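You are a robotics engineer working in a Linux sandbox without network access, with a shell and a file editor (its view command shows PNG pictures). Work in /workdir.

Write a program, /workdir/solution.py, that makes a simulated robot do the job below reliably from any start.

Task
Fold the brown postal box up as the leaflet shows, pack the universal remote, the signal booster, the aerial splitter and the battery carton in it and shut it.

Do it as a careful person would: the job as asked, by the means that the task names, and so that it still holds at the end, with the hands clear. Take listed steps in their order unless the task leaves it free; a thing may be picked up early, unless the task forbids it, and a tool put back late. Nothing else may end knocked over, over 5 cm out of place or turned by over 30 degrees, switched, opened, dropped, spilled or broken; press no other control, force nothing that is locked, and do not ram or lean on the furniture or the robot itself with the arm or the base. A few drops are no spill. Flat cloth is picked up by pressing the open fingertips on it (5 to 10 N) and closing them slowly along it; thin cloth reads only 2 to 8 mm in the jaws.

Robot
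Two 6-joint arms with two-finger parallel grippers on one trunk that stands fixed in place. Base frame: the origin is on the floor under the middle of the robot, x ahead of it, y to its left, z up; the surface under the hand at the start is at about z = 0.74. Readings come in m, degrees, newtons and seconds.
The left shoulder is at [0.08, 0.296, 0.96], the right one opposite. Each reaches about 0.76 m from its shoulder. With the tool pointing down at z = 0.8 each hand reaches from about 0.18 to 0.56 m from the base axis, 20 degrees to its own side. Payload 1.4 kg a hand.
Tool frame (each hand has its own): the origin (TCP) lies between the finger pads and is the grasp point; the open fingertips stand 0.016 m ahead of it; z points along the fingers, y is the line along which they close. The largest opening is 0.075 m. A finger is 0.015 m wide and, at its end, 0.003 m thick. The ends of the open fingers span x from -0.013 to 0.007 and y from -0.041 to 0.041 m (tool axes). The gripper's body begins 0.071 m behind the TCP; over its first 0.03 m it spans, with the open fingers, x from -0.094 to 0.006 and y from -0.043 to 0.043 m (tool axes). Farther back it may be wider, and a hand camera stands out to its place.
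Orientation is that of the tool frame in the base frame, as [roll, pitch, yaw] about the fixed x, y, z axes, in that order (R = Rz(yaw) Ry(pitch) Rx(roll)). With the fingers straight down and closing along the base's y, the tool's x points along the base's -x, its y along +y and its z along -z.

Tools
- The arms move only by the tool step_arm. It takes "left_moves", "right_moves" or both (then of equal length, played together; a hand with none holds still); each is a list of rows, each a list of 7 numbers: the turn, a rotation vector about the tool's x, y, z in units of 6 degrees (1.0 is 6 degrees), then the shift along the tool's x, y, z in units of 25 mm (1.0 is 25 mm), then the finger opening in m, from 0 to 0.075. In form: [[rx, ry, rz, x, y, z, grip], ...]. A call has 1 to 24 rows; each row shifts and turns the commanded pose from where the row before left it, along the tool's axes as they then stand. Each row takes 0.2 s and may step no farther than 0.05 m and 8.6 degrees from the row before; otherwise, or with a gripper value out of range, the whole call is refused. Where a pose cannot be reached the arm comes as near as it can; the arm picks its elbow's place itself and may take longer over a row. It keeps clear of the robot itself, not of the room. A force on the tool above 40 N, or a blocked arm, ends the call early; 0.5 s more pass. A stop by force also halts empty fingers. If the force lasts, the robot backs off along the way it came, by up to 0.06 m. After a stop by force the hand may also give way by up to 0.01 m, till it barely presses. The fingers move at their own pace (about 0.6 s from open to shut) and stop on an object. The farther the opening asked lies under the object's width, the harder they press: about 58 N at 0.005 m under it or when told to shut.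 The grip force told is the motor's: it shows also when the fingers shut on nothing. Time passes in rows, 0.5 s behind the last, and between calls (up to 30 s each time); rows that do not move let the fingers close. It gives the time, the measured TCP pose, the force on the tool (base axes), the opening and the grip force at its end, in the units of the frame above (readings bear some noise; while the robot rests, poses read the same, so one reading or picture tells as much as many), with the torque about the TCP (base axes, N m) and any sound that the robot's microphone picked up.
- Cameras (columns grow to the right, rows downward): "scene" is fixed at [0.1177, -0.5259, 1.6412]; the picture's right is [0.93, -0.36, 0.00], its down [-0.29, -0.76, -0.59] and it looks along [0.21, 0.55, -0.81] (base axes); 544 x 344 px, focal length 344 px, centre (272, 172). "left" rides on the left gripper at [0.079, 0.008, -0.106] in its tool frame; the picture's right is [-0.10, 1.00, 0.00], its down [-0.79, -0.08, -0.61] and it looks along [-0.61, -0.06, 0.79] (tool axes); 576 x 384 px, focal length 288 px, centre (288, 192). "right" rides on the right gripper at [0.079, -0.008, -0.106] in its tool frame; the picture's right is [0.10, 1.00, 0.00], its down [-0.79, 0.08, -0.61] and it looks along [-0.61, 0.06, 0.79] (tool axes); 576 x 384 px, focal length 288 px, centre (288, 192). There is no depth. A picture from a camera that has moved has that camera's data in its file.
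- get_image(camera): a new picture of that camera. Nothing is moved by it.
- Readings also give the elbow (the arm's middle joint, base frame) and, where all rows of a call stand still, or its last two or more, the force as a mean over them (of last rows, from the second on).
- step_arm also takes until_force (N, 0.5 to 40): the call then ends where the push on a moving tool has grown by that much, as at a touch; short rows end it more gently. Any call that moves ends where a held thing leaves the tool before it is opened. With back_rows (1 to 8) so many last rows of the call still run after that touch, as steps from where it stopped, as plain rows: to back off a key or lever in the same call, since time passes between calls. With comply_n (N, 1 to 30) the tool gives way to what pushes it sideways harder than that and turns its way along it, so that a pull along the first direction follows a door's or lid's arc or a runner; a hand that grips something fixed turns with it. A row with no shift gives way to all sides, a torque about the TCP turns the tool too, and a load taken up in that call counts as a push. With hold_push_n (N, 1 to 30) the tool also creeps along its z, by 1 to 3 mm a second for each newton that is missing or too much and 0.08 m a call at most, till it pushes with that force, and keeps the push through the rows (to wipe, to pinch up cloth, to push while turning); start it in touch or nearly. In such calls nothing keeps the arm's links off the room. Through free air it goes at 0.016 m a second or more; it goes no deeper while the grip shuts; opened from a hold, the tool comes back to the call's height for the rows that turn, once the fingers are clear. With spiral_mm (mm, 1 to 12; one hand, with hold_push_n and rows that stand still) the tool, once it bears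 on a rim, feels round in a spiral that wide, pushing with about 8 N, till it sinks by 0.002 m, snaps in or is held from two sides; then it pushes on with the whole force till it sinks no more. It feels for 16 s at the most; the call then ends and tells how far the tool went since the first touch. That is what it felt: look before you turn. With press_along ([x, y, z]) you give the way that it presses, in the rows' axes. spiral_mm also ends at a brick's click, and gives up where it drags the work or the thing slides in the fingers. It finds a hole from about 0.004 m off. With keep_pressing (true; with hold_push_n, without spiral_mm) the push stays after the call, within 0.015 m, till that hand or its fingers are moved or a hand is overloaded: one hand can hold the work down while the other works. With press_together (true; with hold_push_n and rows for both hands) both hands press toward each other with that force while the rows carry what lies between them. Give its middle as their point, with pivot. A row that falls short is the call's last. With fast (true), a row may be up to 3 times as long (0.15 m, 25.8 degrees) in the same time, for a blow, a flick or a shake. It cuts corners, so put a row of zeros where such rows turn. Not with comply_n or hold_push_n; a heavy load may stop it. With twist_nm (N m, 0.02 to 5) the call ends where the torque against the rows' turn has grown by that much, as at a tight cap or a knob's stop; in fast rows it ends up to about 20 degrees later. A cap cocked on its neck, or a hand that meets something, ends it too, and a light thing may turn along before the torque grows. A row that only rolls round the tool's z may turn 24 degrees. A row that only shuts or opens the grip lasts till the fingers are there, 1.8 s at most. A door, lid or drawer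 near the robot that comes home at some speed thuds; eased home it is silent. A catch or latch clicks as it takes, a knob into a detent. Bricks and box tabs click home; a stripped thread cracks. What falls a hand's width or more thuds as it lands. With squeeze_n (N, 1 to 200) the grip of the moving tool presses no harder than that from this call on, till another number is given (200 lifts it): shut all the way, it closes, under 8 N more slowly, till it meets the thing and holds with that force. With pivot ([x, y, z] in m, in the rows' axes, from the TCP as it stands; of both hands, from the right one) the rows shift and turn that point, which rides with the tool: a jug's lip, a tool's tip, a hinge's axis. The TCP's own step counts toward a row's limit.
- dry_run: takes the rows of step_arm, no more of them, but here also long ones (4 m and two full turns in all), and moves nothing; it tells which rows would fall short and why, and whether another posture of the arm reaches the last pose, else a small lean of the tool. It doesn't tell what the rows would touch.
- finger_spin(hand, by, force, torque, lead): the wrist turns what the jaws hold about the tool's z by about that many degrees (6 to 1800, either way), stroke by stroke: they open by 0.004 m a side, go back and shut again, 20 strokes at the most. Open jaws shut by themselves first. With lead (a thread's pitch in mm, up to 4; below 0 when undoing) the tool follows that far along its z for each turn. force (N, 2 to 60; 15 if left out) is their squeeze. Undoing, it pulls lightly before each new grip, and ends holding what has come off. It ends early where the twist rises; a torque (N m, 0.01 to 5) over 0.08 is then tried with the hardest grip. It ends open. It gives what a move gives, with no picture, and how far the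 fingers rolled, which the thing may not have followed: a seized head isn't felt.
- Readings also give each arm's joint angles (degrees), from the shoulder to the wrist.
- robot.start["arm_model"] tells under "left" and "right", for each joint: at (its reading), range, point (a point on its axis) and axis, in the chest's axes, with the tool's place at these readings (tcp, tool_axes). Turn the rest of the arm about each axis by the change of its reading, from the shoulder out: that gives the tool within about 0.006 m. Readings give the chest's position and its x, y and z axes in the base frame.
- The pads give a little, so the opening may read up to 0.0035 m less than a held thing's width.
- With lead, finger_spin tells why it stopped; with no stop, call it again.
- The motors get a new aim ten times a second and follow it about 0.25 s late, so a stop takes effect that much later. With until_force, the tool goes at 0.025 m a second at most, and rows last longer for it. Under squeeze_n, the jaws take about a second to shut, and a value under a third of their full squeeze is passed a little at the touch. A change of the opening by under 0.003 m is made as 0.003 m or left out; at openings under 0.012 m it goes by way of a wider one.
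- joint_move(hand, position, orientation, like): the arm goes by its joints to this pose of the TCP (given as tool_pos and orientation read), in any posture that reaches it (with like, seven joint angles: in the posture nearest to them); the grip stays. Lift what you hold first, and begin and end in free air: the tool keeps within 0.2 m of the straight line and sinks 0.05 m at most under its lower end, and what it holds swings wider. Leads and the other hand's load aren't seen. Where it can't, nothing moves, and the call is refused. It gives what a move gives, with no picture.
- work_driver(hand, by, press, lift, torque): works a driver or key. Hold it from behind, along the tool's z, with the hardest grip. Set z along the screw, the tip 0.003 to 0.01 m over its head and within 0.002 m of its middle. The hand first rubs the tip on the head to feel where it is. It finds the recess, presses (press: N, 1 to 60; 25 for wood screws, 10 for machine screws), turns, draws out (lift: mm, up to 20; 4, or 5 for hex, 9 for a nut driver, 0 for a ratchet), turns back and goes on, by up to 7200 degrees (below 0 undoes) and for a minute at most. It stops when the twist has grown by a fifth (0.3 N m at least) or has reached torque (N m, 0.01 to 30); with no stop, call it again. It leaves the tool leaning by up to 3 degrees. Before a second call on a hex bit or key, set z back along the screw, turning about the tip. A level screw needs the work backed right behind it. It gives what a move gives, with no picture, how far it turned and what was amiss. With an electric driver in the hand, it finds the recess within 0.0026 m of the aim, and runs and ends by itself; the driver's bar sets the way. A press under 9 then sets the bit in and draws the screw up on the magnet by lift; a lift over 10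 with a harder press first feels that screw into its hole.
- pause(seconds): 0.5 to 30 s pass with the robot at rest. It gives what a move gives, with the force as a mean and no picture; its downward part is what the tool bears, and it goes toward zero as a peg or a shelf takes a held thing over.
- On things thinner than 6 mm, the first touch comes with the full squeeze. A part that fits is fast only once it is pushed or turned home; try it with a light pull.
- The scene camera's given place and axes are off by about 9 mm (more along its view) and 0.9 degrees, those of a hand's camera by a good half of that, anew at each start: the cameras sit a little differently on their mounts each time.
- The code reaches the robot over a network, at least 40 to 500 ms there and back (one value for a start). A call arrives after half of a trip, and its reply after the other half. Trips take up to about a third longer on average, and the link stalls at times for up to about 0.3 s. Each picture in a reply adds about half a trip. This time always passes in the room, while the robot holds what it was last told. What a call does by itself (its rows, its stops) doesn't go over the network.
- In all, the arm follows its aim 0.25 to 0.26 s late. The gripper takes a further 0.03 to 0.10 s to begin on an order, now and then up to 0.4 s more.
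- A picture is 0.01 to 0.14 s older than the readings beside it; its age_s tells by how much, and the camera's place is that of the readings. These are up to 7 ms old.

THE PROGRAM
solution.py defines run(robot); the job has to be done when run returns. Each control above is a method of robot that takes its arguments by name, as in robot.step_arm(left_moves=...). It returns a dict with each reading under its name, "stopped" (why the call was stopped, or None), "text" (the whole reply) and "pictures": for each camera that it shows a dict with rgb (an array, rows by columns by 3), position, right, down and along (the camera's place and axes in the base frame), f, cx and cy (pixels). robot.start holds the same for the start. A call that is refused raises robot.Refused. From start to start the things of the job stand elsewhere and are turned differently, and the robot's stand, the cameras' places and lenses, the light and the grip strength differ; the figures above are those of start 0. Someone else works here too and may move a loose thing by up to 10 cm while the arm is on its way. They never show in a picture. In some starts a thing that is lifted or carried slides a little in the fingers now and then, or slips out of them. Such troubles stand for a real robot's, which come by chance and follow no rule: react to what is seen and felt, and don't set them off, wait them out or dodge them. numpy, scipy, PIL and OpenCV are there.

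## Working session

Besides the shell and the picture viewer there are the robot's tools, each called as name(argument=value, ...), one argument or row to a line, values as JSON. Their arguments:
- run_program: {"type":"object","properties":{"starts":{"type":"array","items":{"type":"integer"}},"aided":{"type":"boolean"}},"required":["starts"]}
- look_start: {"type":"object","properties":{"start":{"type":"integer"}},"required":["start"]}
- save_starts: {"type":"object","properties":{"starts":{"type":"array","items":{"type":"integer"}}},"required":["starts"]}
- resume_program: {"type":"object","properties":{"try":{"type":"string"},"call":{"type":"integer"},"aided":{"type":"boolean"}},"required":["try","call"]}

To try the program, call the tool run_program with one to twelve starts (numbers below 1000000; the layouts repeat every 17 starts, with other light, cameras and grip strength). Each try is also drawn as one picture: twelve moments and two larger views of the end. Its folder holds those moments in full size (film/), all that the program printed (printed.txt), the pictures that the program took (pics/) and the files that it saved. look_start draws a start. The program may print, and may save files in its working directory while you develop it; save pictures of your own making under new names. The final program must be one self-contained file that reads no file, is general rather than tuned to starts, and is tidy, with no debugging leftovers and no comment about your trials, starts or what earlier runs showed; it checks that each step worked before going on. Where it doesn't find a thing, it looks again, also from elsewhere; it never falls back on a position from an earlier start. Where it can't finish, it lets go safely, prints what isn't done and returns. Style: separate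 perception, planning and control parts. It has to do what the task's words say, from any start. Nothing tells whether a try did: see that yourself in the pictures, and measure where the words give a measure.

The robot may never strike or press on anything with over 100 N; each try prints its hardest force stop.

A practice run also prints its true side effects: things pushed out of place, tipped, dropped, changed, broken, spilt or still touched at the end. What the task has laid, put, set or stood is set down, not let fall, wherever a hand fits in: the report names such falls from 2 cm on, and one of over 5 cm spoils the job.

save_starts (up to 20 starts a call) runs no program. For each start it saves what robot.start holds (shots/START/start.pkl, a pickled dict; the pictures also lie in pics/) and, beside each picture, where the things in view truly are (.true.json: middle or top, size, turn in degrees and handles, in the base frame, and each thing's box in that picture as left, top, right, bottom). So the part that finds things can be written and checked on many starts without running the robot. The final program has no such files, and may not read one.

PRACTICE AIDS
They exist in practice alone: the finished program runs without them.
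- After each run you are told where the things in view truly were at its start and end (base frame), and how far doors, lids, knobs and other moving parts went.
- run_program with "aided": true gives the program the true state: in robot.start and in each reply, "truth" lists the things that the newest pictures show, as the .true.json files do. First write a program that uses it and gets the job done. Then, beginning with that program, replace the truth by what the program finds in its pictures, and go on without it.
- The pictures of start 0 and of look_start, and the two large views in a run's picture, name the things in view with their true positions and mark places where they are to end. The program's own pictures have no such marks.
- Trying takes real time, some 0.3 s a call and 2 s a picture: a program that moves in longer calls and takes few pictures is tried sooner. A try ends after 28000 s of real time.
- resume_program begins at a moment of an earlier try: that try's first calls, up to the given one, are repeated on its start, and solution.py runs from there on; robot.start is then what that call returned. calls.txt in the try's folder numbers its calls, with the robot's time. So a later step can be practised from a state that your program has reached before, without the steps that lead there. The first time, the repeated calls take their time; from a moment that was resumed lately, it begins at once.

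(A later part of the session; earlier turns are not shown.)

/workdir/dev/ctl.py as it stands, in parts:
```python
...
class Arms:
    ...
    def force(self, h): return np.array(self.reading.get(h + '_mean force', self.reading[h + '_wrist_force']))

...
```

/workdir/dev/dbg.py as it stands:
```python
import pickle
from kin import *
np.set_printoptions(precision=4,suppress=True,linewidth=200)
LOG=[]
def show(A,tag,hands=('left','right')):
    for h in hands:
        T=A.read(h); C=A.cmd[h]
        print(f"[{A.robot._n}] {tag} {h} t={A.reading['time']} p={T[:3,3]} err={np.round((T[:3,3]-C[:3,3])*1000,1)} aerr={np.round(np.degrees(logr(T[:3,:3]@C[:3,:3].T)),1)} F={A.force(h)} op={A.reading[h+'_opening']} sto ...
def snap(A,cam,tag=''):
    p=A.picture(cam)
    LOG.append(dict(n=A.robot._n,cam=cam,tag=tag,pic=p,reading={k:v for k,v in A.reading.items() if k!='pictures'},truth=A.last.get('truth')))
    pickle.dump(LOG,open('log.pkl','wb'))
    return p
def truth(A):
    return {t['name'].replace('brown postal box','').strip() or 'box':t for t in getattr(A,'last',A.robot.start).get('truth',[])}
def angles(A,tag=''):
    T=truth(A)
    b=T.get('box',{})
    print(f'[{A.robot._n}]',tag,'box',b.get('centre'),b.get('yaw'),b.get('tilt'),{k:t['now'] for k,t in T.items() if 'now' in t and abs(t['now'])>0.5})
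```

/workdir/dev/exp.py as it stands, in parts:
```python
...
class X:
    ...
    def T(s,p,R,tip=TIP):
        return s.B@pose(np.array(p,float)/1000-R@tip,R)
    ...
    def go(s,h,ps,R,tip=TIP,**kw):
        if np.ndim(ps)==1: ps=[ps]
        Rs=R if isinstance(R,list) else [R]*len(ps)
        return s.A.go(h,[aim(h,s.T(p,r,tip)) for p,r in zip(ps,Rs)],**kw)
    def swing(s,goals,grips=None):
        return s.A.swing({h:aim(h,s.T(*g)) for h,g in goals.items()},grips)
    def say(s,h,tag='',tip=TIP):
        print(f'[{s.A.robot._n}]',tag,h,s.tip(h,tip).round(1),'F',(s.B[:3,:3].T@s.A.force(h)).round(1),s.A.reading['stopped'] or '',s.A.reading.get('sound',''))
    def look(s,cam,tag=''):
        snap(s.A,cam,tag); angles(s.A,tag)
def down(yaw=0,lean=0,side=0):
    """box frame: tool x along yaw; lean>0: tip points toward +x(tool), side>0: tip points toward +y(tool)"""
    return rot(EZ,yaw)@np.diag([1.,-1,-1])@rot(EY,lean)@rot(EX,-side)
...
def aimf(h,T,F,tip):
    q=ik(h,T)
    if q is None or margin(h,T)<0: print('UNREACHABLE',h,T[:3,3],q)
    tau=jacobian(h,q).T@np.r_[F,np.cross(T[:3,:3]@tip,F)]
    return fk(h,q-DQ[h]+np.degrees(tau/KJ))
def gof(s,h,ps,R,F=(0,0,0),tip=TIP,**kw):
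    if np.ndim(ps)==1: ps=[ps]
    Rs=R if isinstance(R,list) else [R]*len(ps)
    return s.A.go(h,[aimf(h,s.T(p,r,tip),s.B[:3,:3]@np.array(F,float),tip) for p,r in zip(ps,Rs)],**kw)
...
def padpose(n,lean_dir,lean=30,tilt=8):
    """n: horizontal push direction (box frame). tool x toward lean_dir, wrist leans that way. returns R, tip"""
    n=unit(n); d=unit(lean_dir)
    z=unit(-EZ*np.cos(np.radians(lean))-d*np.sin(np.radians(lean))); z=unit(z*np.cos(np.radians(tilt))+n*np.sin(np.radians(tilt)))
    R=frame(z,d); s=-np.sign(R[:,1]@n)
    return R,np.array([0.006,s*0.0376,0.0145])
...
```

View /workdir/start0/pics/000_scene.png

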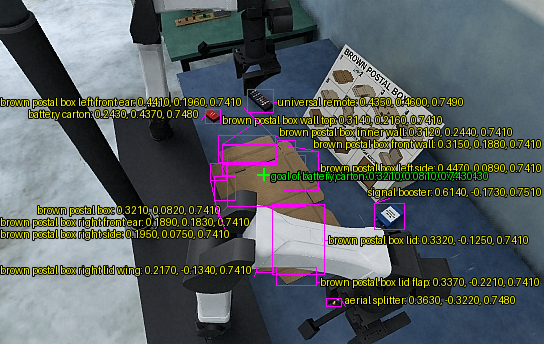

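```bash
cd /workdir; ls runs/009_start0 runs/009_start0/film runs/009_start0/pics start0/pics pics | head -100; cat shots/0/pics/*scene*.true.json | head -c 7000
```

```text
pics:

runs/009_start0:
calls.txt
film
film.png
log.pkl
pics
printed.txt
solution.py

runs/009_start0/film:
00_0s.png
01_6s.png
02_11s.png
03_17s.png
04_22s.png
05_27s.png
06_33s.png
07_39s.png
08_57s.png
09_63s.png
10_94s.png
11_94s.png

runs/009_start0/pics:
000_left.json
000_left.png
000_right.json
000_right.png
000_scene.json
000_scene.png
017_left.json
017_left.png
020_left.json
020_left.png
022_left.json
022_left.png
024_left.json
024_left.png
026_left.json
026_left.png
029_left.json
029_left.png
031_left.json
031_left.png
034_left.json
034_left.png
036_left.json
036_left.png
038_left.json
038_left.png
041_left.json
041_left.png
045_left.json
045_left.png
047_left.json
047_left.png
049_left.json
049_left.png
052_left.json
052_left.png
054_left.json
054_left.png
056_left.json
056_left.png
059_left.json
059_left.png

start0/pics:
000_left.json
000_left.png
000_right.json
000_right.png
000_scene.json
000_scene.png
{"time_s": 0.0, "things": [{"name": "brown postal box", "centre": [0.321, 0.082, 0.741], "size": [0.203, 0.163, 0.003], "yaw": -177.0, "tilt": 0, "foot_top_z": [0.74, 0.743], "box": [227, 155, 305, 206]}, {"name": "universal remote", "centre": [0.435, 0.46, 0.749], "size": [0.042, 0.14, 0.019], "yaw": -163.0, "tilt": 0, "foot_top_z": [0.74, 0.759], "box": [247, 89, 273, 112]}, {"name": "brown postal box inside", "top": [0.321, 0.081, 0.743], "size": [0.176, 0.126], "yaw": -177.0}, {"name": "signal booster", "centre": [0.614, -0.173, 0.751], "size": [0.046, 0.083, 0.022], "yaw": -76.0, "tilt": 0, "foot_top_z": [0.74, 0.762], "box": [374, 203, 404, 229]}, {"name": "aerial splitter", "centre":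 [0.363, -0.322, 0.748], "size": [0.048, 0.046, 0.017], "yaw": 140.0, "tilt": 0, "foot_top_z": [0.74, 0.757], "box": [326, 298, 341, 306]}, {"name": "battery carton", "centre": [0.243, 0.437, 0.748], "size": [0.031, 0.054, 0.016], "yaw": -157.0, "tilt": 0, "foot_top_z": [0.74, 0.756], "box": [205, 109, 220, 123]}, {"name": "brown postal box inner wall", "centre": [0.312, 0.244, 0.741], "handles": [[0.311, 0.26, 0.741]], "moves": "turns", "axis": [1.0, 0.05, 0.0], "pivot": [0.313, 0.219, 0.741], "now": -0.0, "shut_open": [90.0, 0.0], "box": [218, 135, 275, 162]}, {"name": "brown postal box wall top", "centre": [0.314, 0.216, 0.741], "moves": "turns", "axis": [1.0, 0.05, 0.0], "pivot": [0.314, 0.213, 0.741], "now": -0.0, "shut_open": [90.0, 0.0], "box": [222, 144, 276, 164]}, {"name": "brown postal box lid flap", "centre": [0.337, -0.221, 0.741], "handles": [[0.338, -0.234, 0.741]], "moves": "turns", "axis": [-1.0, -0.05, 0.0], "pivot": [0.336, -0.201, 0.741], "now": 0.0, "shut_open": [90.0, 0.0], "box": [276, 267, 316, 285]}, {"name": "brown postal box front wall", "centre": [0.315, 0.188, 0.741], "moves": "turns", "axis": [1.0, 0.05, 0.0], "pivot": [0.316, 0.164, 0.741], "now": -0.0, "shut_open": [90.0, 0.0], "box": [222, 145, 283, 175]}, {"name": "brown postal box left front ear", "centre": [0.441, 0.196, 0.741], "handles": [[0.43, 0.219, 0.741]], "moves": "turns", "axis": [1.0, 0.05, 0.0], "pivot": [0.443, 0.167, 0.741], "now": -0.0, "shut_open": [90.0, 0.0], "box": [277, 140, 295, 155]}, {"name": "brown postal box right front ear", "centre": [0.189, 0.183, 0.741], "handles": [[0.192, 0.206, 0.741]], "moves": "turns", "axis": [1.0, 0.05, 0.0], "pivot": [0.19, 0.153, 0.741], "now": -0.0, "shut_open": [90.0, 0.0], "box": [210, 163, 226, 180]}, {"name": "brown postal box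 left side", "centre": [0.447, 0.089, 0.741], "moves": "turns", "axis": [0.05, -1.0, 0.0], "pivot": [0.422, 0.088, 0.741], "now": 0.0, "shut_open": [90.0, 0.0], "box": [283, 151, 318, 190]}, {"name": "brown postal box right side", "centre": [0.195, 0.075, 0.741], "moves": "turns", "axis": [-0.05, 1.0, 0.0], "pivot": [0.219, 0.077, 0.741], "now": 0.0, "shut_open": [90.0, 0.0], "box": [214, 176, 235, 200]}, {"name": "brown postal box right lid wing", "centre": [0.217, -0.134, 0.741], "handles": [[0.203, -0.146, 0.741]], "moves": "turns", "axis": [-0.05, 1.0, 0.0], "pivot": [0.235, -0.13, 0.741], "now": 0.0, "shut_open": [90.0, 0.0], "box": [256, 267, 273, 272]}, {"name": "brown postal box lid", "centre": [0.332, -0.125, 0.741], "moves": "turns", "axis": [-1.0, -0.05, 0.0], "pivot": [0.328, -0.048, 0.741], "now": 0.0, "shut_open": [90.0, 0.0], "box": [272, 204, 324, 274]}]}
```

View /workdir/runs/009_start0/film.png

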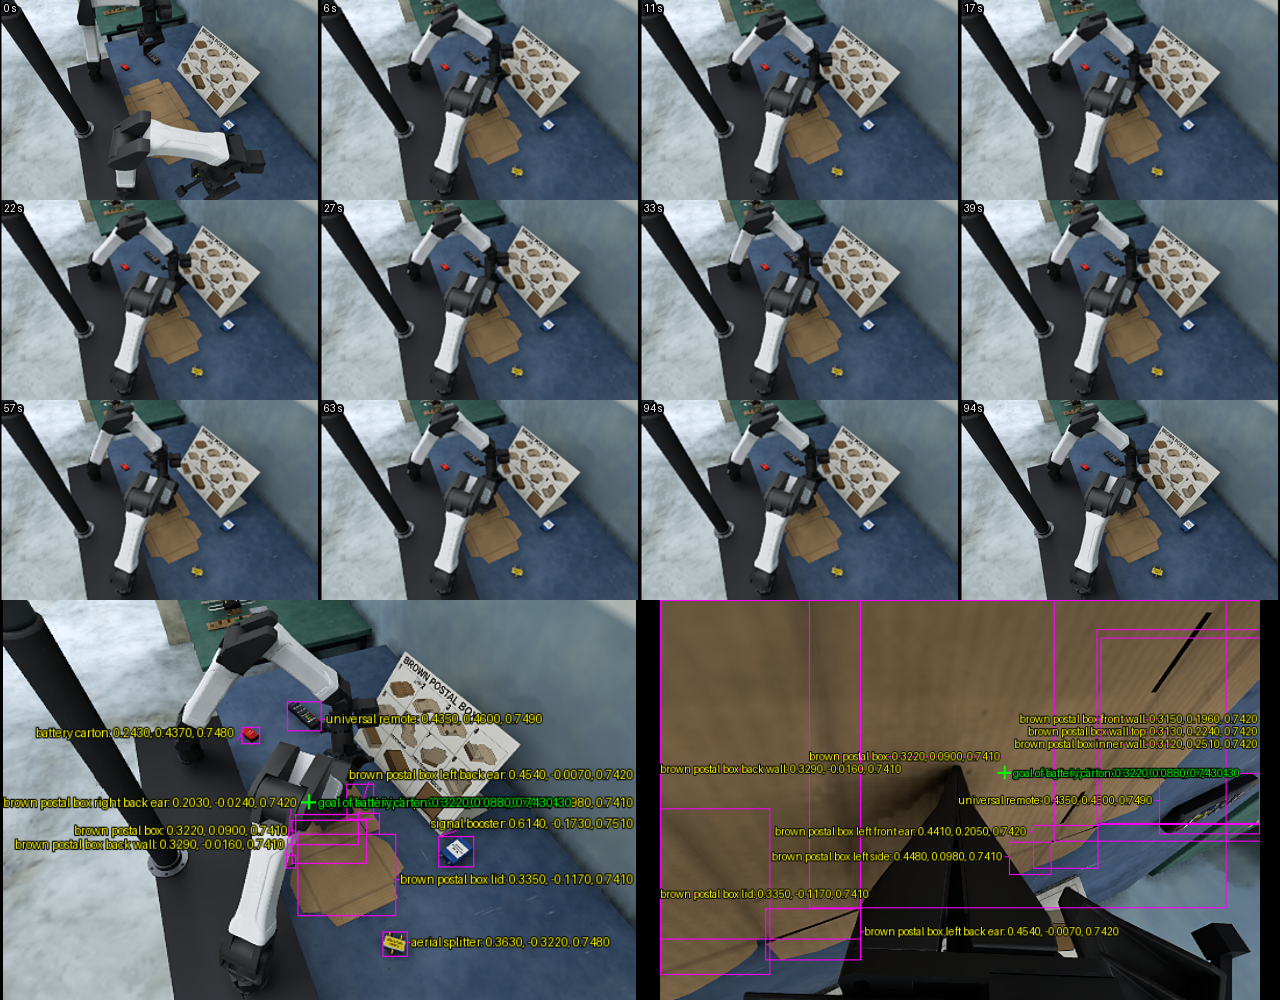

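View /workdir/tmp/leaf1.png

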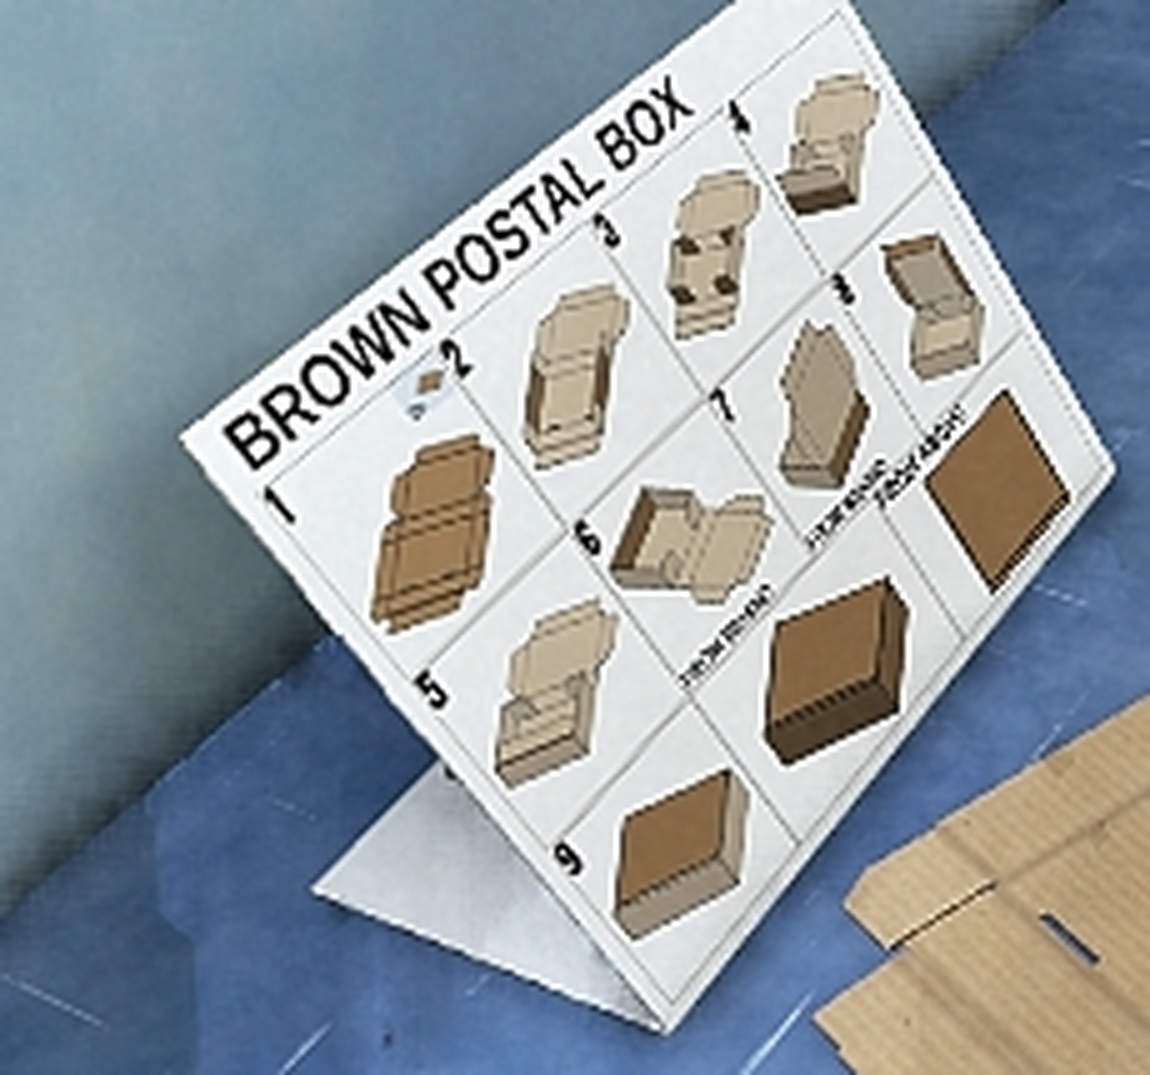

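```bash
cd /workdir; cat runs/008_start0/solution.py; cut -c1-170 runs/008_start0/printed.txt | head -40; echo; cut -c1-170 runs/009_start0/printed.txt | head -24; sed -n 10,26p runs/009_start0/calls.txt | cut -c1-150
```

```text
import sys; sys.path.insert(0,'/workdir/dev')
from exp import *
def run(robot):
    x=X(robot); A=x.A
    RL=down(0,0,-55); RR=down(0,0,30)
    tip=np.array([0,0.039,0.0145]); t2=np.array([0,0,0.0145])
    x.swing({'left':([0,-215,80],RL,tip),'right':([0,0,60],RR,t2)},{'left':0.075,'right':0})
    x.go('right',[0,0,15],RR,t2)
    x.go('right',[0,0,0],RR,t2,step=0.004)
    x.gof('right',[0,0,0],RR,(0,-5,-22),t2,step=0.004,rest=2); x.say('right',tip=t2)
    x.go('left',[0,-195,10],RL,tip,rest=2); x.say('left',tip=tip)
    x.gof('left',[0,-193,-2],RL,(0,0,-1),tip,rest=2,step=0.004); x.say('left',0,tip)
    for F in ((0,4,-1),(0,8,-1),(0,12,-1)):
        x.gof('left',[0,-186,-2.5],RL,F,tip,rest=2,step=0.004); x.say('left',F,tip)
    x.look('left')
    for z in (2,6,10,15,20,25,30,40):
        x.gof('left',[0,-186+z*z/200,z],RL,(0,12,0),tip,rest=2,step=0.004); x.say('left',z,tip); x.look('left')
    x.go('left',[0,-215,30],RL,tip,rest=2); x.look('left','released')
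[5]  right [ 2.5  0.7 -0.1] F [ 0.   8.2 28.3]  
[6]  left [   2.4 -197.9    9.4] F [ 0.2 -0.4  1.3]  
[7] 0 left [   2.2 -195.8   -2.4] F [ 2.3 -1.2  4.9]  
[8] (0, 4, -1) left [   5.2 -190.3   -1.7] F [ -0.7 -12.6   5.5]  
[9] (0, 8, -1) left [   5.  -189.8   -1.5] F [  0.8 -11.4   5.2]  
[10] (0, 12, -1) left [   5.2 -188.7   -1.5] F [  0.6 -15.3   6.4]  
[11]  box [0.321, 0.085, 0.741] -177.0 0 {}
[12] 2 left [   3.1 -189.2   -0.7] F [ -1.2 -15.5  -1.5]  
[13]  box [0.321, 0.085, 0.741] -177.0 0 {}
[14] 6 left [   2.6 -188.6    3.3] F [ -1.3 -12.9  -2.1]  
[15]  box [0.321, 0.085, 0.741] -177.0 0 {'inner wall': 1.0, 'wall top': 1.0}
[16] 10 left [   2.4 -188.7    6.6] F [ -0.3 -11.   -1.8]  
[17]  box [0.321, 0.085, 0.741] -177.0 0 {'inner wall': 1.9, 'wall top': 1.9, 'front wall': 1.2}
[18] 15 left [   2.5 -187.7   11.9] F [ -1.  -12.4  -1.4]  
[19]  box [0.321, 0.085, 0.741] -177.0 0 {'inner wall': 4.2, 'wall top': 4.3, 'front wall': 1.9}
[20] 20 left [   2.4 -186.7   17.2] F [ -1.2 -12.1  -1.6]  
[21]  box [0.321, 0.085, 0.741] -177.0 0 {'inner wall': 6.0, 'wall top': 6.2, 'front wall': 3.0}
[22] 25 left [   2.2 -185.    22.1] F [ -1.  -11.1  -0.6]  
[23]  box [0.321, 0.085, 0.741] -177.0 0 {'inner wall': 8.1, 'wall top': 8.5, 'front wall': 4.0}
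[24] 30 left [   2.2 -182.6   29.3] F [ -1.8 -12.    0.7]  
[25]  box [0.321, 0.085, 0.741] -177.0 0 {'inner wall': 11.0, 'wall top': 11.4, 'front wall': 5.2}
[26] 40 left [   1.8 -174.7   43. ] F [ -1.1 -10.6   1.4]  
[27]  box [0.321, 0.085, 0.741] -177.0 0 {'inner wall': 14.4, 'wall top': 19.3, 'front wall': 9.0}
[29] released box [0.321, 0.085, 0.741] -177.0 0 {'inner wall': -1.1, 'wall top': 3.8}

[5]  right [11.3 32.3  0.1] F [ 1.7  8.3 29.6]  
[7] touch 5 left [-155.4  -42.8    6.8] F [0.7 0.1 2. ]  
[8] touch 2 left [-155.3  -42.8    3.6] F [-0.1 -0.1  2.1]  
[9] touch -1 left [-155.5  -42.4    0.8] F [ 0.3 -0.   1.8]  
[10] touch -4 left [-155.5  -42.2   -2. ] F [ 0.4 -0.3  1.5]  
[11] touch -7 left [-155.2  -42.6   -4.4] F [ 2.3 -1.   3.6]  
[12] touch -10 left [-154.8  -42.3   -5.1] F [ 5.2 -2.4  9.6]  
[13] (4, 0, -1) left [-151.9  -42.3   -4.6] F [-5.1 -0.9  4. ]  
[14] (8, 0, -1) left [-147.5  -42.1   -4.9] F [-8.1 -1.2  6.1]  
[15]  box [0.321, 0.085, 0.741] -177.0 0 {}
[16] 8 left [-147.8  -42.4   -2.8] F [-8.9  0.  -2.7]  
[17]  box [0.321, 0.085, 0.741] -177.0 0 {'left side': 1.2}
[18] 16 left [-147.3  -42.9    3.6] F [-7.7 -0.4 -3.8]  
[19]  box [0.321, 0.085, 0.741] -177.0 0 {'left side': 8.0}
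[20] 25 left [-116.   -47.7   10.4] F [-3.7  0.6 -1.7]  
[21]  box [0.321, 0.086, 0.741] -177.0 0 {}
[22] 40 left [-115.5  -46.9   21.7] F [-4.5  0.6 -1.8]  
[23]  box [0.321, 0.086, 0.741] -177.0 0 {}
[24] 55 left [-108.   -45.3   31.6] F [-3.9  0.5 -1.5]  
[25]  box [0.321, 0.086, 0.741] -177.0 0 {}
[26] 70 left [-101.2  -44.7   33. ] F [-4.1  0.7 -1.4]  
[27]  box [0.321, 0.086, 0.741] -177.0 0 {}
[28] 90 left [-85.3 -44.4  34.8] F [-3.7  0.5 -1.5]  
[29]  box [0.321, 0.086, 0.741] -177.0 0 {}
10 15.7 s step_arm
11 16.9 s step_arm
12 18.9 s step_arm
13 20.7 s step_arm
14 20.9 s get_image
15 22.3 s step_arm
16 22.5 s get_image
17 23.9 s step_arm
18 24.1 s get_image
19 25.5 s step_arm
20 25.6 s get_image
21 27.3 s step_arm
22 27.5 s get_image
23 29.2 s step_arm
24 29.3 s get_image
25 31.0 s step_arm
26 31.1 s get_image
```

```bash
cd /workdir; cat >> dev/exp.py <<'EOF'
def now(s,cam,name):
    snap(s.A,cam,name); T=truth(s.A)
    return T.get(name,{}).get('now',np.nan)
X.now=now
def gofs(s,h,ps,Rs,Fs,tip,**kw):
    if not isinstance(Rs,list): Rs=[Rs]*len(ps)
    return s.A.go(h,[aimf(h,s.T(p,r,tip),s.B[:3,:3]@np.array(F,float),tip) for p,r,F in zip(ps,Rs,Fs)],**kw)
X.gofs=gofs
def qtouch(s,h,p,R,tip,z0=5,zmin=-16):
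    s.go(h,[p[0],p[1],z0],R,tip,rest=1); z=z0
    while z>zmin:
        z-=3
        s.go(h,[p[0],p[1],z],R,tip,rest=2)
        if s.A.force(h)[2]>4.5: break
    return s.tip(h,tip)[2]
X.qtouch=qtouch
EOF
cat > solution.py <<'EOF'
import sys; sys.path.insert(0,'/workdir/dev')
from exp import *
def attempt(x,sg,name,lean,tilt,N,y=-40):
    RL,tip=padpose([-sg,0,0],[0,-1,0],lean,tilt)
    x.swing({'left':([sg*158,y,70],RL,tip)},{'left':0.075})
    z0=x.qtouch('left',[sg*156,y],RL,tip)
    x.gof('left',[sg*151,y,z0],RL,(-sg*N,0,-1),tip,rest=1,step=0.006); x.say('left','push',tip)
    ps=[];Fs=[]
    for a,n in ((10,1),(22,1),(35,.85),(48,.7),(60,.5)):
        c,s=np.cos(np.radians(a)),np.sin(np.radians(a))
        ps.append([sg*(101.5+49.4*c),y,z0+49.4*s]); Fs.append([-sg*N*n,0,2*c])
    x.gofs('left',ps,RL,Fs,tip,step=0.03); x.say('left','up',tip)
    a=x.now('left',name); print('  lean',lean,'tilt',tilt,'N',N,'->',a)
    p=x.tip('left',tip)
    x.go('left',[[sg*160,y,p[2]+(0 if a>20 else 10)]],RL,tip,rest=2); print('  released',x.now('left',name))
    return a>20,RL,tip,z0
def run(robot):
    x=X(robot); A=x.A
    RR=down(0,-10,25); t2=np.array([0.003,0,0.0145])
    x.swing({'right':([10,30,60],RR,t2)},{'right':0})
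    x.go('right',[10,30,15],RR,t2)
    x.go('right',[10,30,0],RR,t2,step=0.004)
    x.gof('right',[10,30,0],RR,(0,0,-24),t2,step=0.004,rest=2); x.say('right',tip=t2)
    for lean,tilt,N in ((30,8,8),(30,8,12),(15,15,10)):
        ok,RL,tip,z0=attempt(x,-1,'left side',lean,tilt,N)
        if ok: break
    if ok:
        for u,w in ((-100,0),(-100,10),(-92,0),(-84,0),(-76,0)):
            x.go('left',[-150,-40,z0+30],RL,tip)
            x.gof('left',[u,-40,z0+32],RL,(3,0,0),tip,rest=2,step=0.012); x.say('left',u,tip)
            if w: robot.pause(seconds=w)
            a=x.now('left','left side')
            x.go('left',[-135,-40,z0+32],RL,tip,rest=2); print('  ',a,'->',x.now('left','left side'))
        robot.pause(seconds=25); x.look('left','later')
EOF
```

```text
(no output)
```

run_program(
  starts=[0],
  aided=true,
)

```text
start 0: the program ran to its end; ended at 55 s after 39 calls; force stops 0; side effects: wj box is still touched; picture: runs/010_start0/film.png
truly, at the start (base frame, m): brown postal box middle [0.321, 0.082, 0.741], turned -177.0 degrees; universal remote middle [0.435, 0.46, 0.749], turned -163.0 degrees; brown postal box inside top [0.321, 0.081, 0.743], turned -177.0 degrees; signal booster middle [0.614, -0.173, 0.751], turned -76.0 degrees; aerial splitter middle [0.363, -0.322, 0.748], turned 140.0 degrees; battery carton middle [0.243, 0.437, 0.748], turned -157.0 degrees; brown postal box inner wall middle [0.312, 0.244, 0.741], turned to -0.0 degrees (shut 90.0, open 0.0); brown postal box wall top middle [0.314, 0.216, 0.741], turned to -0.0 degrees (shut 90.0, open 0.0); brown postal box lid flap middle [0.337, -0.221, 0.741], turned to 0.0 degrees (shut 90.0, open 0.0); brown postal box front wall middle [0.315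, 0.188, 0.741], turned to -0.0 degrees (shut 90.0, open 0.0); brown postal box left front ear middle [0.441, 0.196, 0.741], turned to -0.0 degrees (shut 90.0, open 0.0); brown postal box right front ear middle [0.189, 0.183, 0.741], turned to -0.0 degrees (shut 90.0, open 0.0); brown postal box left side middle [0.447, 0.089, 0.741], turned to 0.0 degrees (shut 90.0, open 0.0); brown postal box right side middle [0.195, 0.075, 0.741], turned to 0.0 degrees (shut 90.0, open 0.0); brown postal box right lid wing middle [0.217, -0.134, 0.741], turned to 0.0 degrees (shut 90.0, open 0.0); brown postal box lid middle [0.332, -0.125, 0.741], turned to 0.0 degrees (shut 90.0, open 0.0)
truly, at the end (base frame, m): brown postal box middle [0.313, 0.084, 0.741], turned -174.0 degrees; universal remote middle [0.435, 0.46, 0.749], turned -163.0 degrees; brown postal box inside top [0.314, 0.082, 0.743], turned -174.0 degrees; signal booster middle [0.614, -0.173, 0.751], turned -76.0 degrees; aerial splitter middle [0.363, -0.322, 0.748], turned 140.0 degrees; battery carton middle [0.243, 0.437, 0.748], turned -157.0 degrees; brown postal box left side middle [0.439, 0.097, 0.742], turned to 0.0 degrees (shut 90.0, open 0.0); brown postal box back wall middle [0.324, -0.022, 0.742], turned to 0.0 degrees (shut 90.0, open 0.0); brown postal box left front ear middle [0.428, 0.203, 0.742], turned to 0.0 degrees (shut 90.0, open 0.0); brown postal box right side middle [0.188, 0.072, 0.742], turned to 0.0 degrees (shut 90.0, open 0.0); brown postal box right back ear middle [0.199, -0.034, 0.742], turned to 0.1 degrees (shut 90.0, open 0.0); brown postal box left back ear middle [0.449, -0.009, 0.742], turned to 0.0 degrees (shut 90.0, open 0.0); brown postal box front wall middle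 [0.303, 0.19, 0.742], turned to 0.0 degrees (shut 90.0, open 0.0); brown postal box lid middle [0.334, -0.122, 0.742], turned to -0.0 degrees (shut 90.0, open 0.0); brown postal box wall top middle [0.3, 0.218, 0.742], turned to 0.0 degrees (shut 90.0, open 0.0); brown postal box inner wall middle [0.297, 0.245, 0.742], turned to -0.0 degrees (shut 90.0, open 0.0)
truly, parts that move: brown postal box inner wall turns from 90 (shut) to 0 (open) degrees: -0 at the start, -0 to -0 on the way, -0 at the end; brown postal box wall top turns from 90 (shut) to 0 (open) degrees: -0 at the start, -0 to -0 on the way, 0 at the end; brown postal box lid flap turns from 90 (shut) to 0 (open) degrees: 0 at the start, 0 to 0 on the way, 0 at the end; brown postal box front wall turns from 90 (shut) to 0 (open) degrees: -0 at the start, -0 to -0 on the way, 0 at the end; brown postal box left front ear turns from 90 (shut) to 0 (open) degrees: -0 at the start, -0 to -0 on the way, 0 at the end; brown postal box right front ear turns from 90 (shut) to 0 (open) degrees: -0 at the start, -0 to -0 on the way, 0 at the end; brown postal box left side turns from 90 (shut) to 0 (open) degrees: 0 at the start, 0 to 0.2 on the way, 0 at the end; brown postal box right side turns from 90 (shut) to 0 (open) degrees: 0 at the start, 0 to 0 on the way, 0 at the end
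[5]  right [17.7 36.2 -4.6] F [-0.4  3.1 27.2]  
[12] push left [-147.3  -43.1   -4.9] F [-2.6 -1.1  4.6]  
[13] up left [-103.6  -44.5   34.4] F [-4.3  1.3 -1.4]  
  lean 30 tilt 8 N 8 -> 0.2
  released 0.2
[24] push left [-143.7  -40.5   -6.5] F [-10.4   0.7   3.8]  
[25] up left [-90.8 -46.3  33.8] F [-3.9  1.4 -0.8]  
  lean 30 tilt 8 N 12 -> 0.0
  released 0.0
[36] push left [-137.2  -41.2   -3.8] F [-2.8 -1.   4.7]  
[37] up left [-100.7  -51.7   23.5] F [-4.3  1.  -0.8]  
  lean 15 tilt 15 N 10 -> 0.0
  released 0.0
```

```bash
cd /workdir
cat tmp/fit0.py; echo ------; cat tmp/fit2.py; echo -----; cat tmp/tips.py; cat tmp/mont.py
```

```text
import sys; sys.path.insert(0,'/workdir/dev')
from kin import *
import pickle, cv2
from scipy.ndimage import map_coordinates
from scipy.optimize import least_squares
np.set_printoptions(precision=4,suppress=True,linewidth=200)
L=pickle.load(open('runs/003_start0/log.pkl','rb'))[:18]
def camT(p): 
    R=np.c_[p['right'],p['down'],p['along']]; U,_,V=np.linalg.svd(R); return pose(p['position'],U@V)
def proj(p,C,X):
    d=apply(inv(C),X); return d[...,:2]/d[...,2:]*p['f']+[p['cx']-0.5,p['cy']-0.5]
half=np.array([(0,-184),(39,-184),(39,-186.5),(71,-186.5),(71,-184),(97,-184),(97,-137),(101,-137),(101,-130),(104,-130),(104,-136),(138,-136),(150,-118),(150.5,0),(150,117),(138,133),(104,133),(97,134),(112,142),(128,160),(137,185),(137,267),(97,281),(93,283.5),(80,325),(0,325)])/1000
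poly=np.vstack([half,(half*[-1,1])[::-1][1:-1]])
def samples(poly,step=0.005):
    P=[];N=[]
    for a,b in zip(poly,np.roll(poly,-1,0)):
        l=np.linalg.norm(b-a)
        if l<0.012: continue
        t=(b-a)/l
        for s in np.arange(0.004,l-0.003,step): P.append(a+t*s);N.append([t[1],-t[0]])
    return np.array(P),np.array(N)
def edges(p,C,P,N,rng):
    cam=C[:3,3]
    facing=((cam[:2]-P)*N).sum(1)>0
    X=np.c_[P,np.where(facing,0.0,0.003)]
    T3=np.c_[-N[:,1],N[:,0],0*N[:,0]]
    u=proj(p,C,X); t=proj(p,C,X+1e-4*T3)-u; t/=np.linalg.norm(t,axis=1)[:,None]
    n=np.c_[t[:,1],-t[:,0]]; n*=np.sign((n*(proj(p,C,X+1e-4*np.c_[N,0*N[:,0]])-u)).sum(1))[:,None]
    s=np.arange(-rng-3,rng+3.01,0.5)
    Q=u[:,None]+n[:,None]*s[None,:,None]
    im=p['rgb'].astype(np.float32)
    c=np.stack([map_coordinates(im[...,k],[Q[...,1],Q[...,0]],order=1,cval=0) for k in range(3)],-1)
    b=(c[...,0]-c[...,2])
    ins,outs=b[:,:-12],b[:,12:]
    g=(b[:,4:-8]-b[:,8:-4])*((ins>20)&(outs<-10))
    k=g.argmax(1); i=np.arange(len(k)); ok=(g[i,k]>15)&(k>0)&(k<g.shape[1]-1)&(apply(inv(C),X)[:,2]>0.05)
    k=np.clip(k,1,g.shape[1]-2); d=0.5*(g[i,k-1]-g[i,k+1])/np.minimum(g[i,k-1]-2*g[i,k]+g[i,k+1],-1e-3)
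    off=s[6:-6][k]+0.5*np.clip(d,-1,1)
    return X[ok],n[ok],(u+n*off[:,None])[ok],ok
B=pose([0.321,0.082,0.74],rot(EZ,-177))
P,N=samples(poly)
def fit(p,C0,P,N):
    C=C0; x=np.zeros(6)
    for rng in [30,20,10,5,3,3]:
        X,n,q,ok=edges(p,C,P,N,rng)
        def f(x):
            C=C0@pose(x[:3],rotv(x[3:])); return np.r_[((proj(p,C,X)-q)*n).sum(1),x[:3]/0.015,x[3:]/0.06]
        r=least_squares(f,x,loss='soft_l1',f_scale=rng/6);x=r.x
        C=C0@pose(x[:3],rotv(x[3:]))
    return C,x,np.std(r.fun[:-6]),len(X)
if __name__=='__main__':
    acc=0;w=0
    a,b=np.meshgrid(np.arange(-170,170,.4),np.arange(-200,340,.4))
    for e in L:
        p=e['pic']; C,x,s,n=fit(p,inv(B)@camT(p),P,N); e['C']=C
        print(e['cam'],x[:3]*1000,np.degrees(x[3:]),s,n)
        for sx in (1,-1):
            X=np.stack([sx*a/1000,b/1000,0*a+0.003],-1)
            uv=proj(p,C,X).astype(np.float32)
            im=cv2.remap(p['rgb'],uv[...,0],uv[...,1],cv2.INTER_CUBIC).astype(np.float32)
            m=cv2.dilate((p['rgb'].max(2)<60).astype(np.uint8),np.ones((5,5),np.uint8)); m=cv2.morphologyEx(m,cv2.MORPH_OPEN,np.ones((13,13),np.uint8))
            ww=cv2.remap((1-m).astype(np.float32),uv[...,0],uv[...,1],cv2.INTER_LINEAR)*(apply(inv(C),X)[...,2]>0.05)/np.linalg.norm(X-C[:3,3],axis=-1)**6*(n>60)
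            acc=acc+im*ww[...,None];w=w+ww
    im=(acc/np.maximum(w,1e-6)[...,None]).clip(0,255).astype(np.uint8)
    im=im[:,425:]
    im=cv2.resize(im,None,fx=2,fy=2,interpolation=cv2.INTER_CUBIC)
    o=im.copy()
    for g in range(-200,340,10):
        cv2.line(o,(g*5,0),(g*5,4000),(0,255,0),1);cv2.line(o,(0,(g+200)*5),(4000,(g+200)*5),(0,255,0),1)
    im=cv2.addWeighted(o,.25,im,.75,0)
    for g in range(-200,340,20):
        cv2.putText(im,str(g),(0,(g+200)*5),0,.45,(255,255,0))
        for y in (12,1362): cv2.putText(im,str(g),(g*5,y),0,.45,(255,255,0))
    cv2.imwrite('tmp/a.png',np.hstack([im[:1350],im[1350:2700]])[...,::-1])
    pickle.dump(L,open('tmp/fit0.pkl','wb'))
------
import sys; sys.path.insert(0,'/workdir/tmp')
from fit0 import *
from tips import find_tips
L,h=pickle.load(open('tmp/fit1.pkl','rb'))
def mountof(e):
    hd=e['cam']; return inv(pose(e['reading'][hd+'_tool_pos'],rpy(e['reading'][hd+'_orientation'])))@camT(e['pic'])
M0={hd:[mountof(e) for e in L if e['cam']==hd] for hd in SIDE}
for hd in SIDE:
    print(np.array([m[:3,3]*1000 for m in M0[hd]]).round(1).tolist())
tips={}
for hd in SIDE:
    im=np.max([e['pic']['rgb'] for e in L if e['cam']==hd],0); p=[e['pic'] for e in L if e['cam']==hd][0]
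    gs=proj(p,M0[hd][0],np.array([(0.007,-0.0385,0.0135),(0.007,0.0385,0.0135)]))
    tips[hd]=(p,find_tips(im,gs)[:,:2]); print(tips[hd][1])
def model(x,e):
    hd=e['cam']; y=x[3:].reshape(2,12)[int(hd=='right')]
    q=ik(hd,pose(e['reading'][hd+'_tool_pos'],rpy(e['reading'][hd+'_orientation'])))
    T=fk(hd,q+y[:6]); M=M0[hd][0]@pose(y[6:9]/1000,rotv(np.radians(y[9:])))
    return T,M
def f(x):
    BB=B@pose([x[0]/1000,x[1]/1000,0],rot(EZ,x[2])); r=[x[:3]/[.4,.4,.3],x[3:]/np.tile([2,2,2,3,3,3,5,5,8,.5,.5,.5],2)]
    for e in L:
        T,M=model(x,e); X,n,q,ok=e['obs']; X=X*[1,1,0.28]
        r.append(((proj(e['pic'],inv(BB)@T@M,X)-q)*n).sum(1)/np.sqrt(len(X))*3)
    for e in (L[0],L[-1]):
        T,M=model(x,e); p,t=tips[e['cam']]
        r.append((proj(p,M,np.array([(0.007,-0.0385,0.0135),(0.007,0.0385,0.0135)]))-t).ravel()/0.5)
    return np.concatenate(r)
r=least_squares(f,np.zeros(27)); x=r.x
print(x[:3],'\n',x[3:].reshape(2,12).round(2),r.fun[-8:])
BB=B@pose([x[0]/1000,x[1]/1000,0],rot(EZ,x[2]))
for e in L:
    T,M=model(x,e); Tt=BB@e['C']@inv(M); hd=e['cam']
    X,n,q,ok=e['obs']
    print(hd,'true-read',((T[:3,3]-e['reading'][hd+'_tool_pos'])*1000).round(1),'resid',((Tt[:3,3]-T[:3,3])*1000).round(1),np.degrees(logr(Tt[:3,:3]@T[:3,:3].T)).round(2),np.sqrt(np.mean((((proj(e['pic'],inv(BB)@T@M,X*[1,1,.28])-q)*n).sum(1))**2)).round(2))
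-----
import sys; sys.path.insert(0,'/workdir/dev')
from kin import *
import pickle, cv2
from scipy.ndimage import map_coordinates
def find_tips(im,guess):
    g=cv2.GaussianBlur(im.astype(np.float32).max(2),(0,0),0.6)
    out=[]
    for u,v in guess:
        u=int(u);v=int(v)
        win=g[v-28:v+45,u-28:u+28]
        dark=np.percentile(win[-12:],15); bright=np.median(win[:12])
        big=cv2.resize(win,None,fx=4,fy=4,interpolation=cv2.INTER_CUBIC)
        n,lab,st,_=cv2.connectedComponentsWithStats((big<(dark+bright)/2+0.1*(bright-dark)).astype(np.uint8))
        k=1+np.argmax([ (lab[-1]==i).sum() for i in range(1,n)])
        ys,xs=np.nonzero(lab==k); top=ys.min(); m=ys<top+6
        out.append([u-28+(xs[m].mean()+0.5)/4-0.5,v-28+top/4-0.5,bright/max(dark,1)])
    return np.array(out)
if __name__=='__main__':
  np.set_printoptions(precision=1,suppress=True,linewidth=200)
  for h in ['left','right']:
    R=[]
    for s in range(17):
        d=pickle.load(open(f'shots/{s}/start.pkl','rb')); p=d['pictures'][h]
        T=pose(d[h+'_tool_pos'],rpy(d[h+'_orientation']))
        C=inv(T)@pose(p['position'],np.c_[p['right'],p['down'],p['along']])
        X=apply(inv(C),[(0.006,-0.0385,0.016),(0.006,0.0385,0.016)]); gs=X[:,:2]/X[:,2:]*p['f']+[p['cx']-.5,p['cy']-.5]
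        t=find_tips(p['rgb'],gs)
        rays=np.c_[(t[:,:2]-[p['cx']-.5,p['cy']-.5])/p['f'],[1,1]]@C[:3,:3].T
        # tips share x,z and are 0.077 apart in y
        A=np.c_[rays[0],-rays[1]]; lam=np.linalg.lstsq(A,[0,-0.077,0],rcond=None)[0]
        P=C[:3,3]+rays*lam[:,None]
        print(h,s,C[:3,3]*1000,C[:3,2]*100,(t[:,:2]-gs).ravel(),t[:,2],P.mean(0)*1000,(P[1]-P[0])*1000); R.append(P.mean(0)*1000)
    print(np.median(R,0),np.std(R,0))
from PIL import Image
import sys
def mont(files,cols,out,scale=1):
    ims=[Image.open(f).convert('RGB') for f in files]
    w=max(i.width for i in ims);h=max(i.height for i in ims)
    w=int(w*scale);h=int(h*scale)
    rows=(len(ims)+cols-1)//cols
    M=Image.new('RGB',(w*cols,h*rows))
    for k,i in enumerate(ims):
        M.paste(i.resize((int(i.width*scale),int(i.height*scale)),Image.LANCZOS),((k%cols)*w,(k//cols)*h))
    M.save(out)
if __name__=='__main__':
    mont(sys.argv[4:],int(sys.argv[1]),sys.argv[3],float(sys.argv[2]))
```

```bash
cd /workdir; python3 tmp/mont.py 2 1.0 tmp/a.png runs/009_start0/pics/017_left.png runs/009_start0/pics/022_left.png runs/010_start0/pics/$(ls runs/010_start0/pics | grep left.png | sed -n 2p) runs/008_start0/pics/$(ls runs/008_start0/pics | grep left.png | sed -n 7p); ls runs/010_start0/pics | grep png
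```

```text
000_left.png
000_right.png
000_scene.png
017_left.png
019_left.png
031_left.png
033_left.png
046_left.png
048_left.png
```

View /workdir/tmp/a.png

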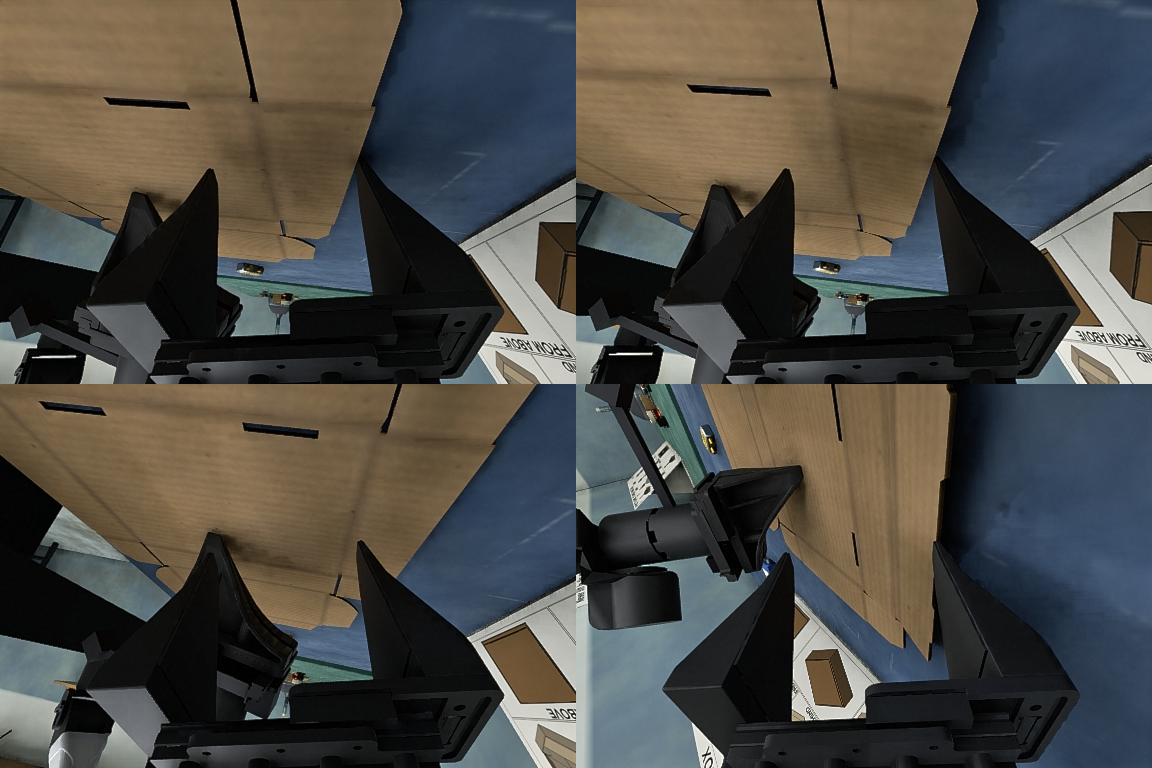

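```bash
cd /workdir; cat > tmp/crop.py <<'EOF'
import sys
from PIL import Image
import numpy as np
# crop.py out cols scale gamma x0 y0 x1 y1 files
out,cols,sc,g=sys.argv[1],int(sys.argv[2]),float(sys.argv[3]),float(sys.argv[4]); b=tuple(map(int,sys.argv[5:9]))
ims=[]
for f in sys.argv[9:]:
    i=Image.open(f).convert('RGB').crop(b); i=i.resize((int(i.width*sc),int(i.height*sc)),Image.BICUBIC)
    ims.append(Image.fromarray((255*(np.asarray(i)/255)**g).astype('uint8')))
w,h=ims[0].size; M=Image.new('RGB',(w*cols,h*((len(ims)+cols-1)//cols)))
for k,i in enumerate(ims): M.paste(i,((k%cols)*w,(k//cols)*h))
M.save(out)
EOF
python3 tmp/crop.py tmp/a.png 4 4 0.5 330 130 400 220 runs/009_start0/pics/{017,020,022}_left.png runs/008_start0/pics/$(ls runs/008_start0/pics | grep left.png | sed -n 7p)
```

```text
(no output)
```

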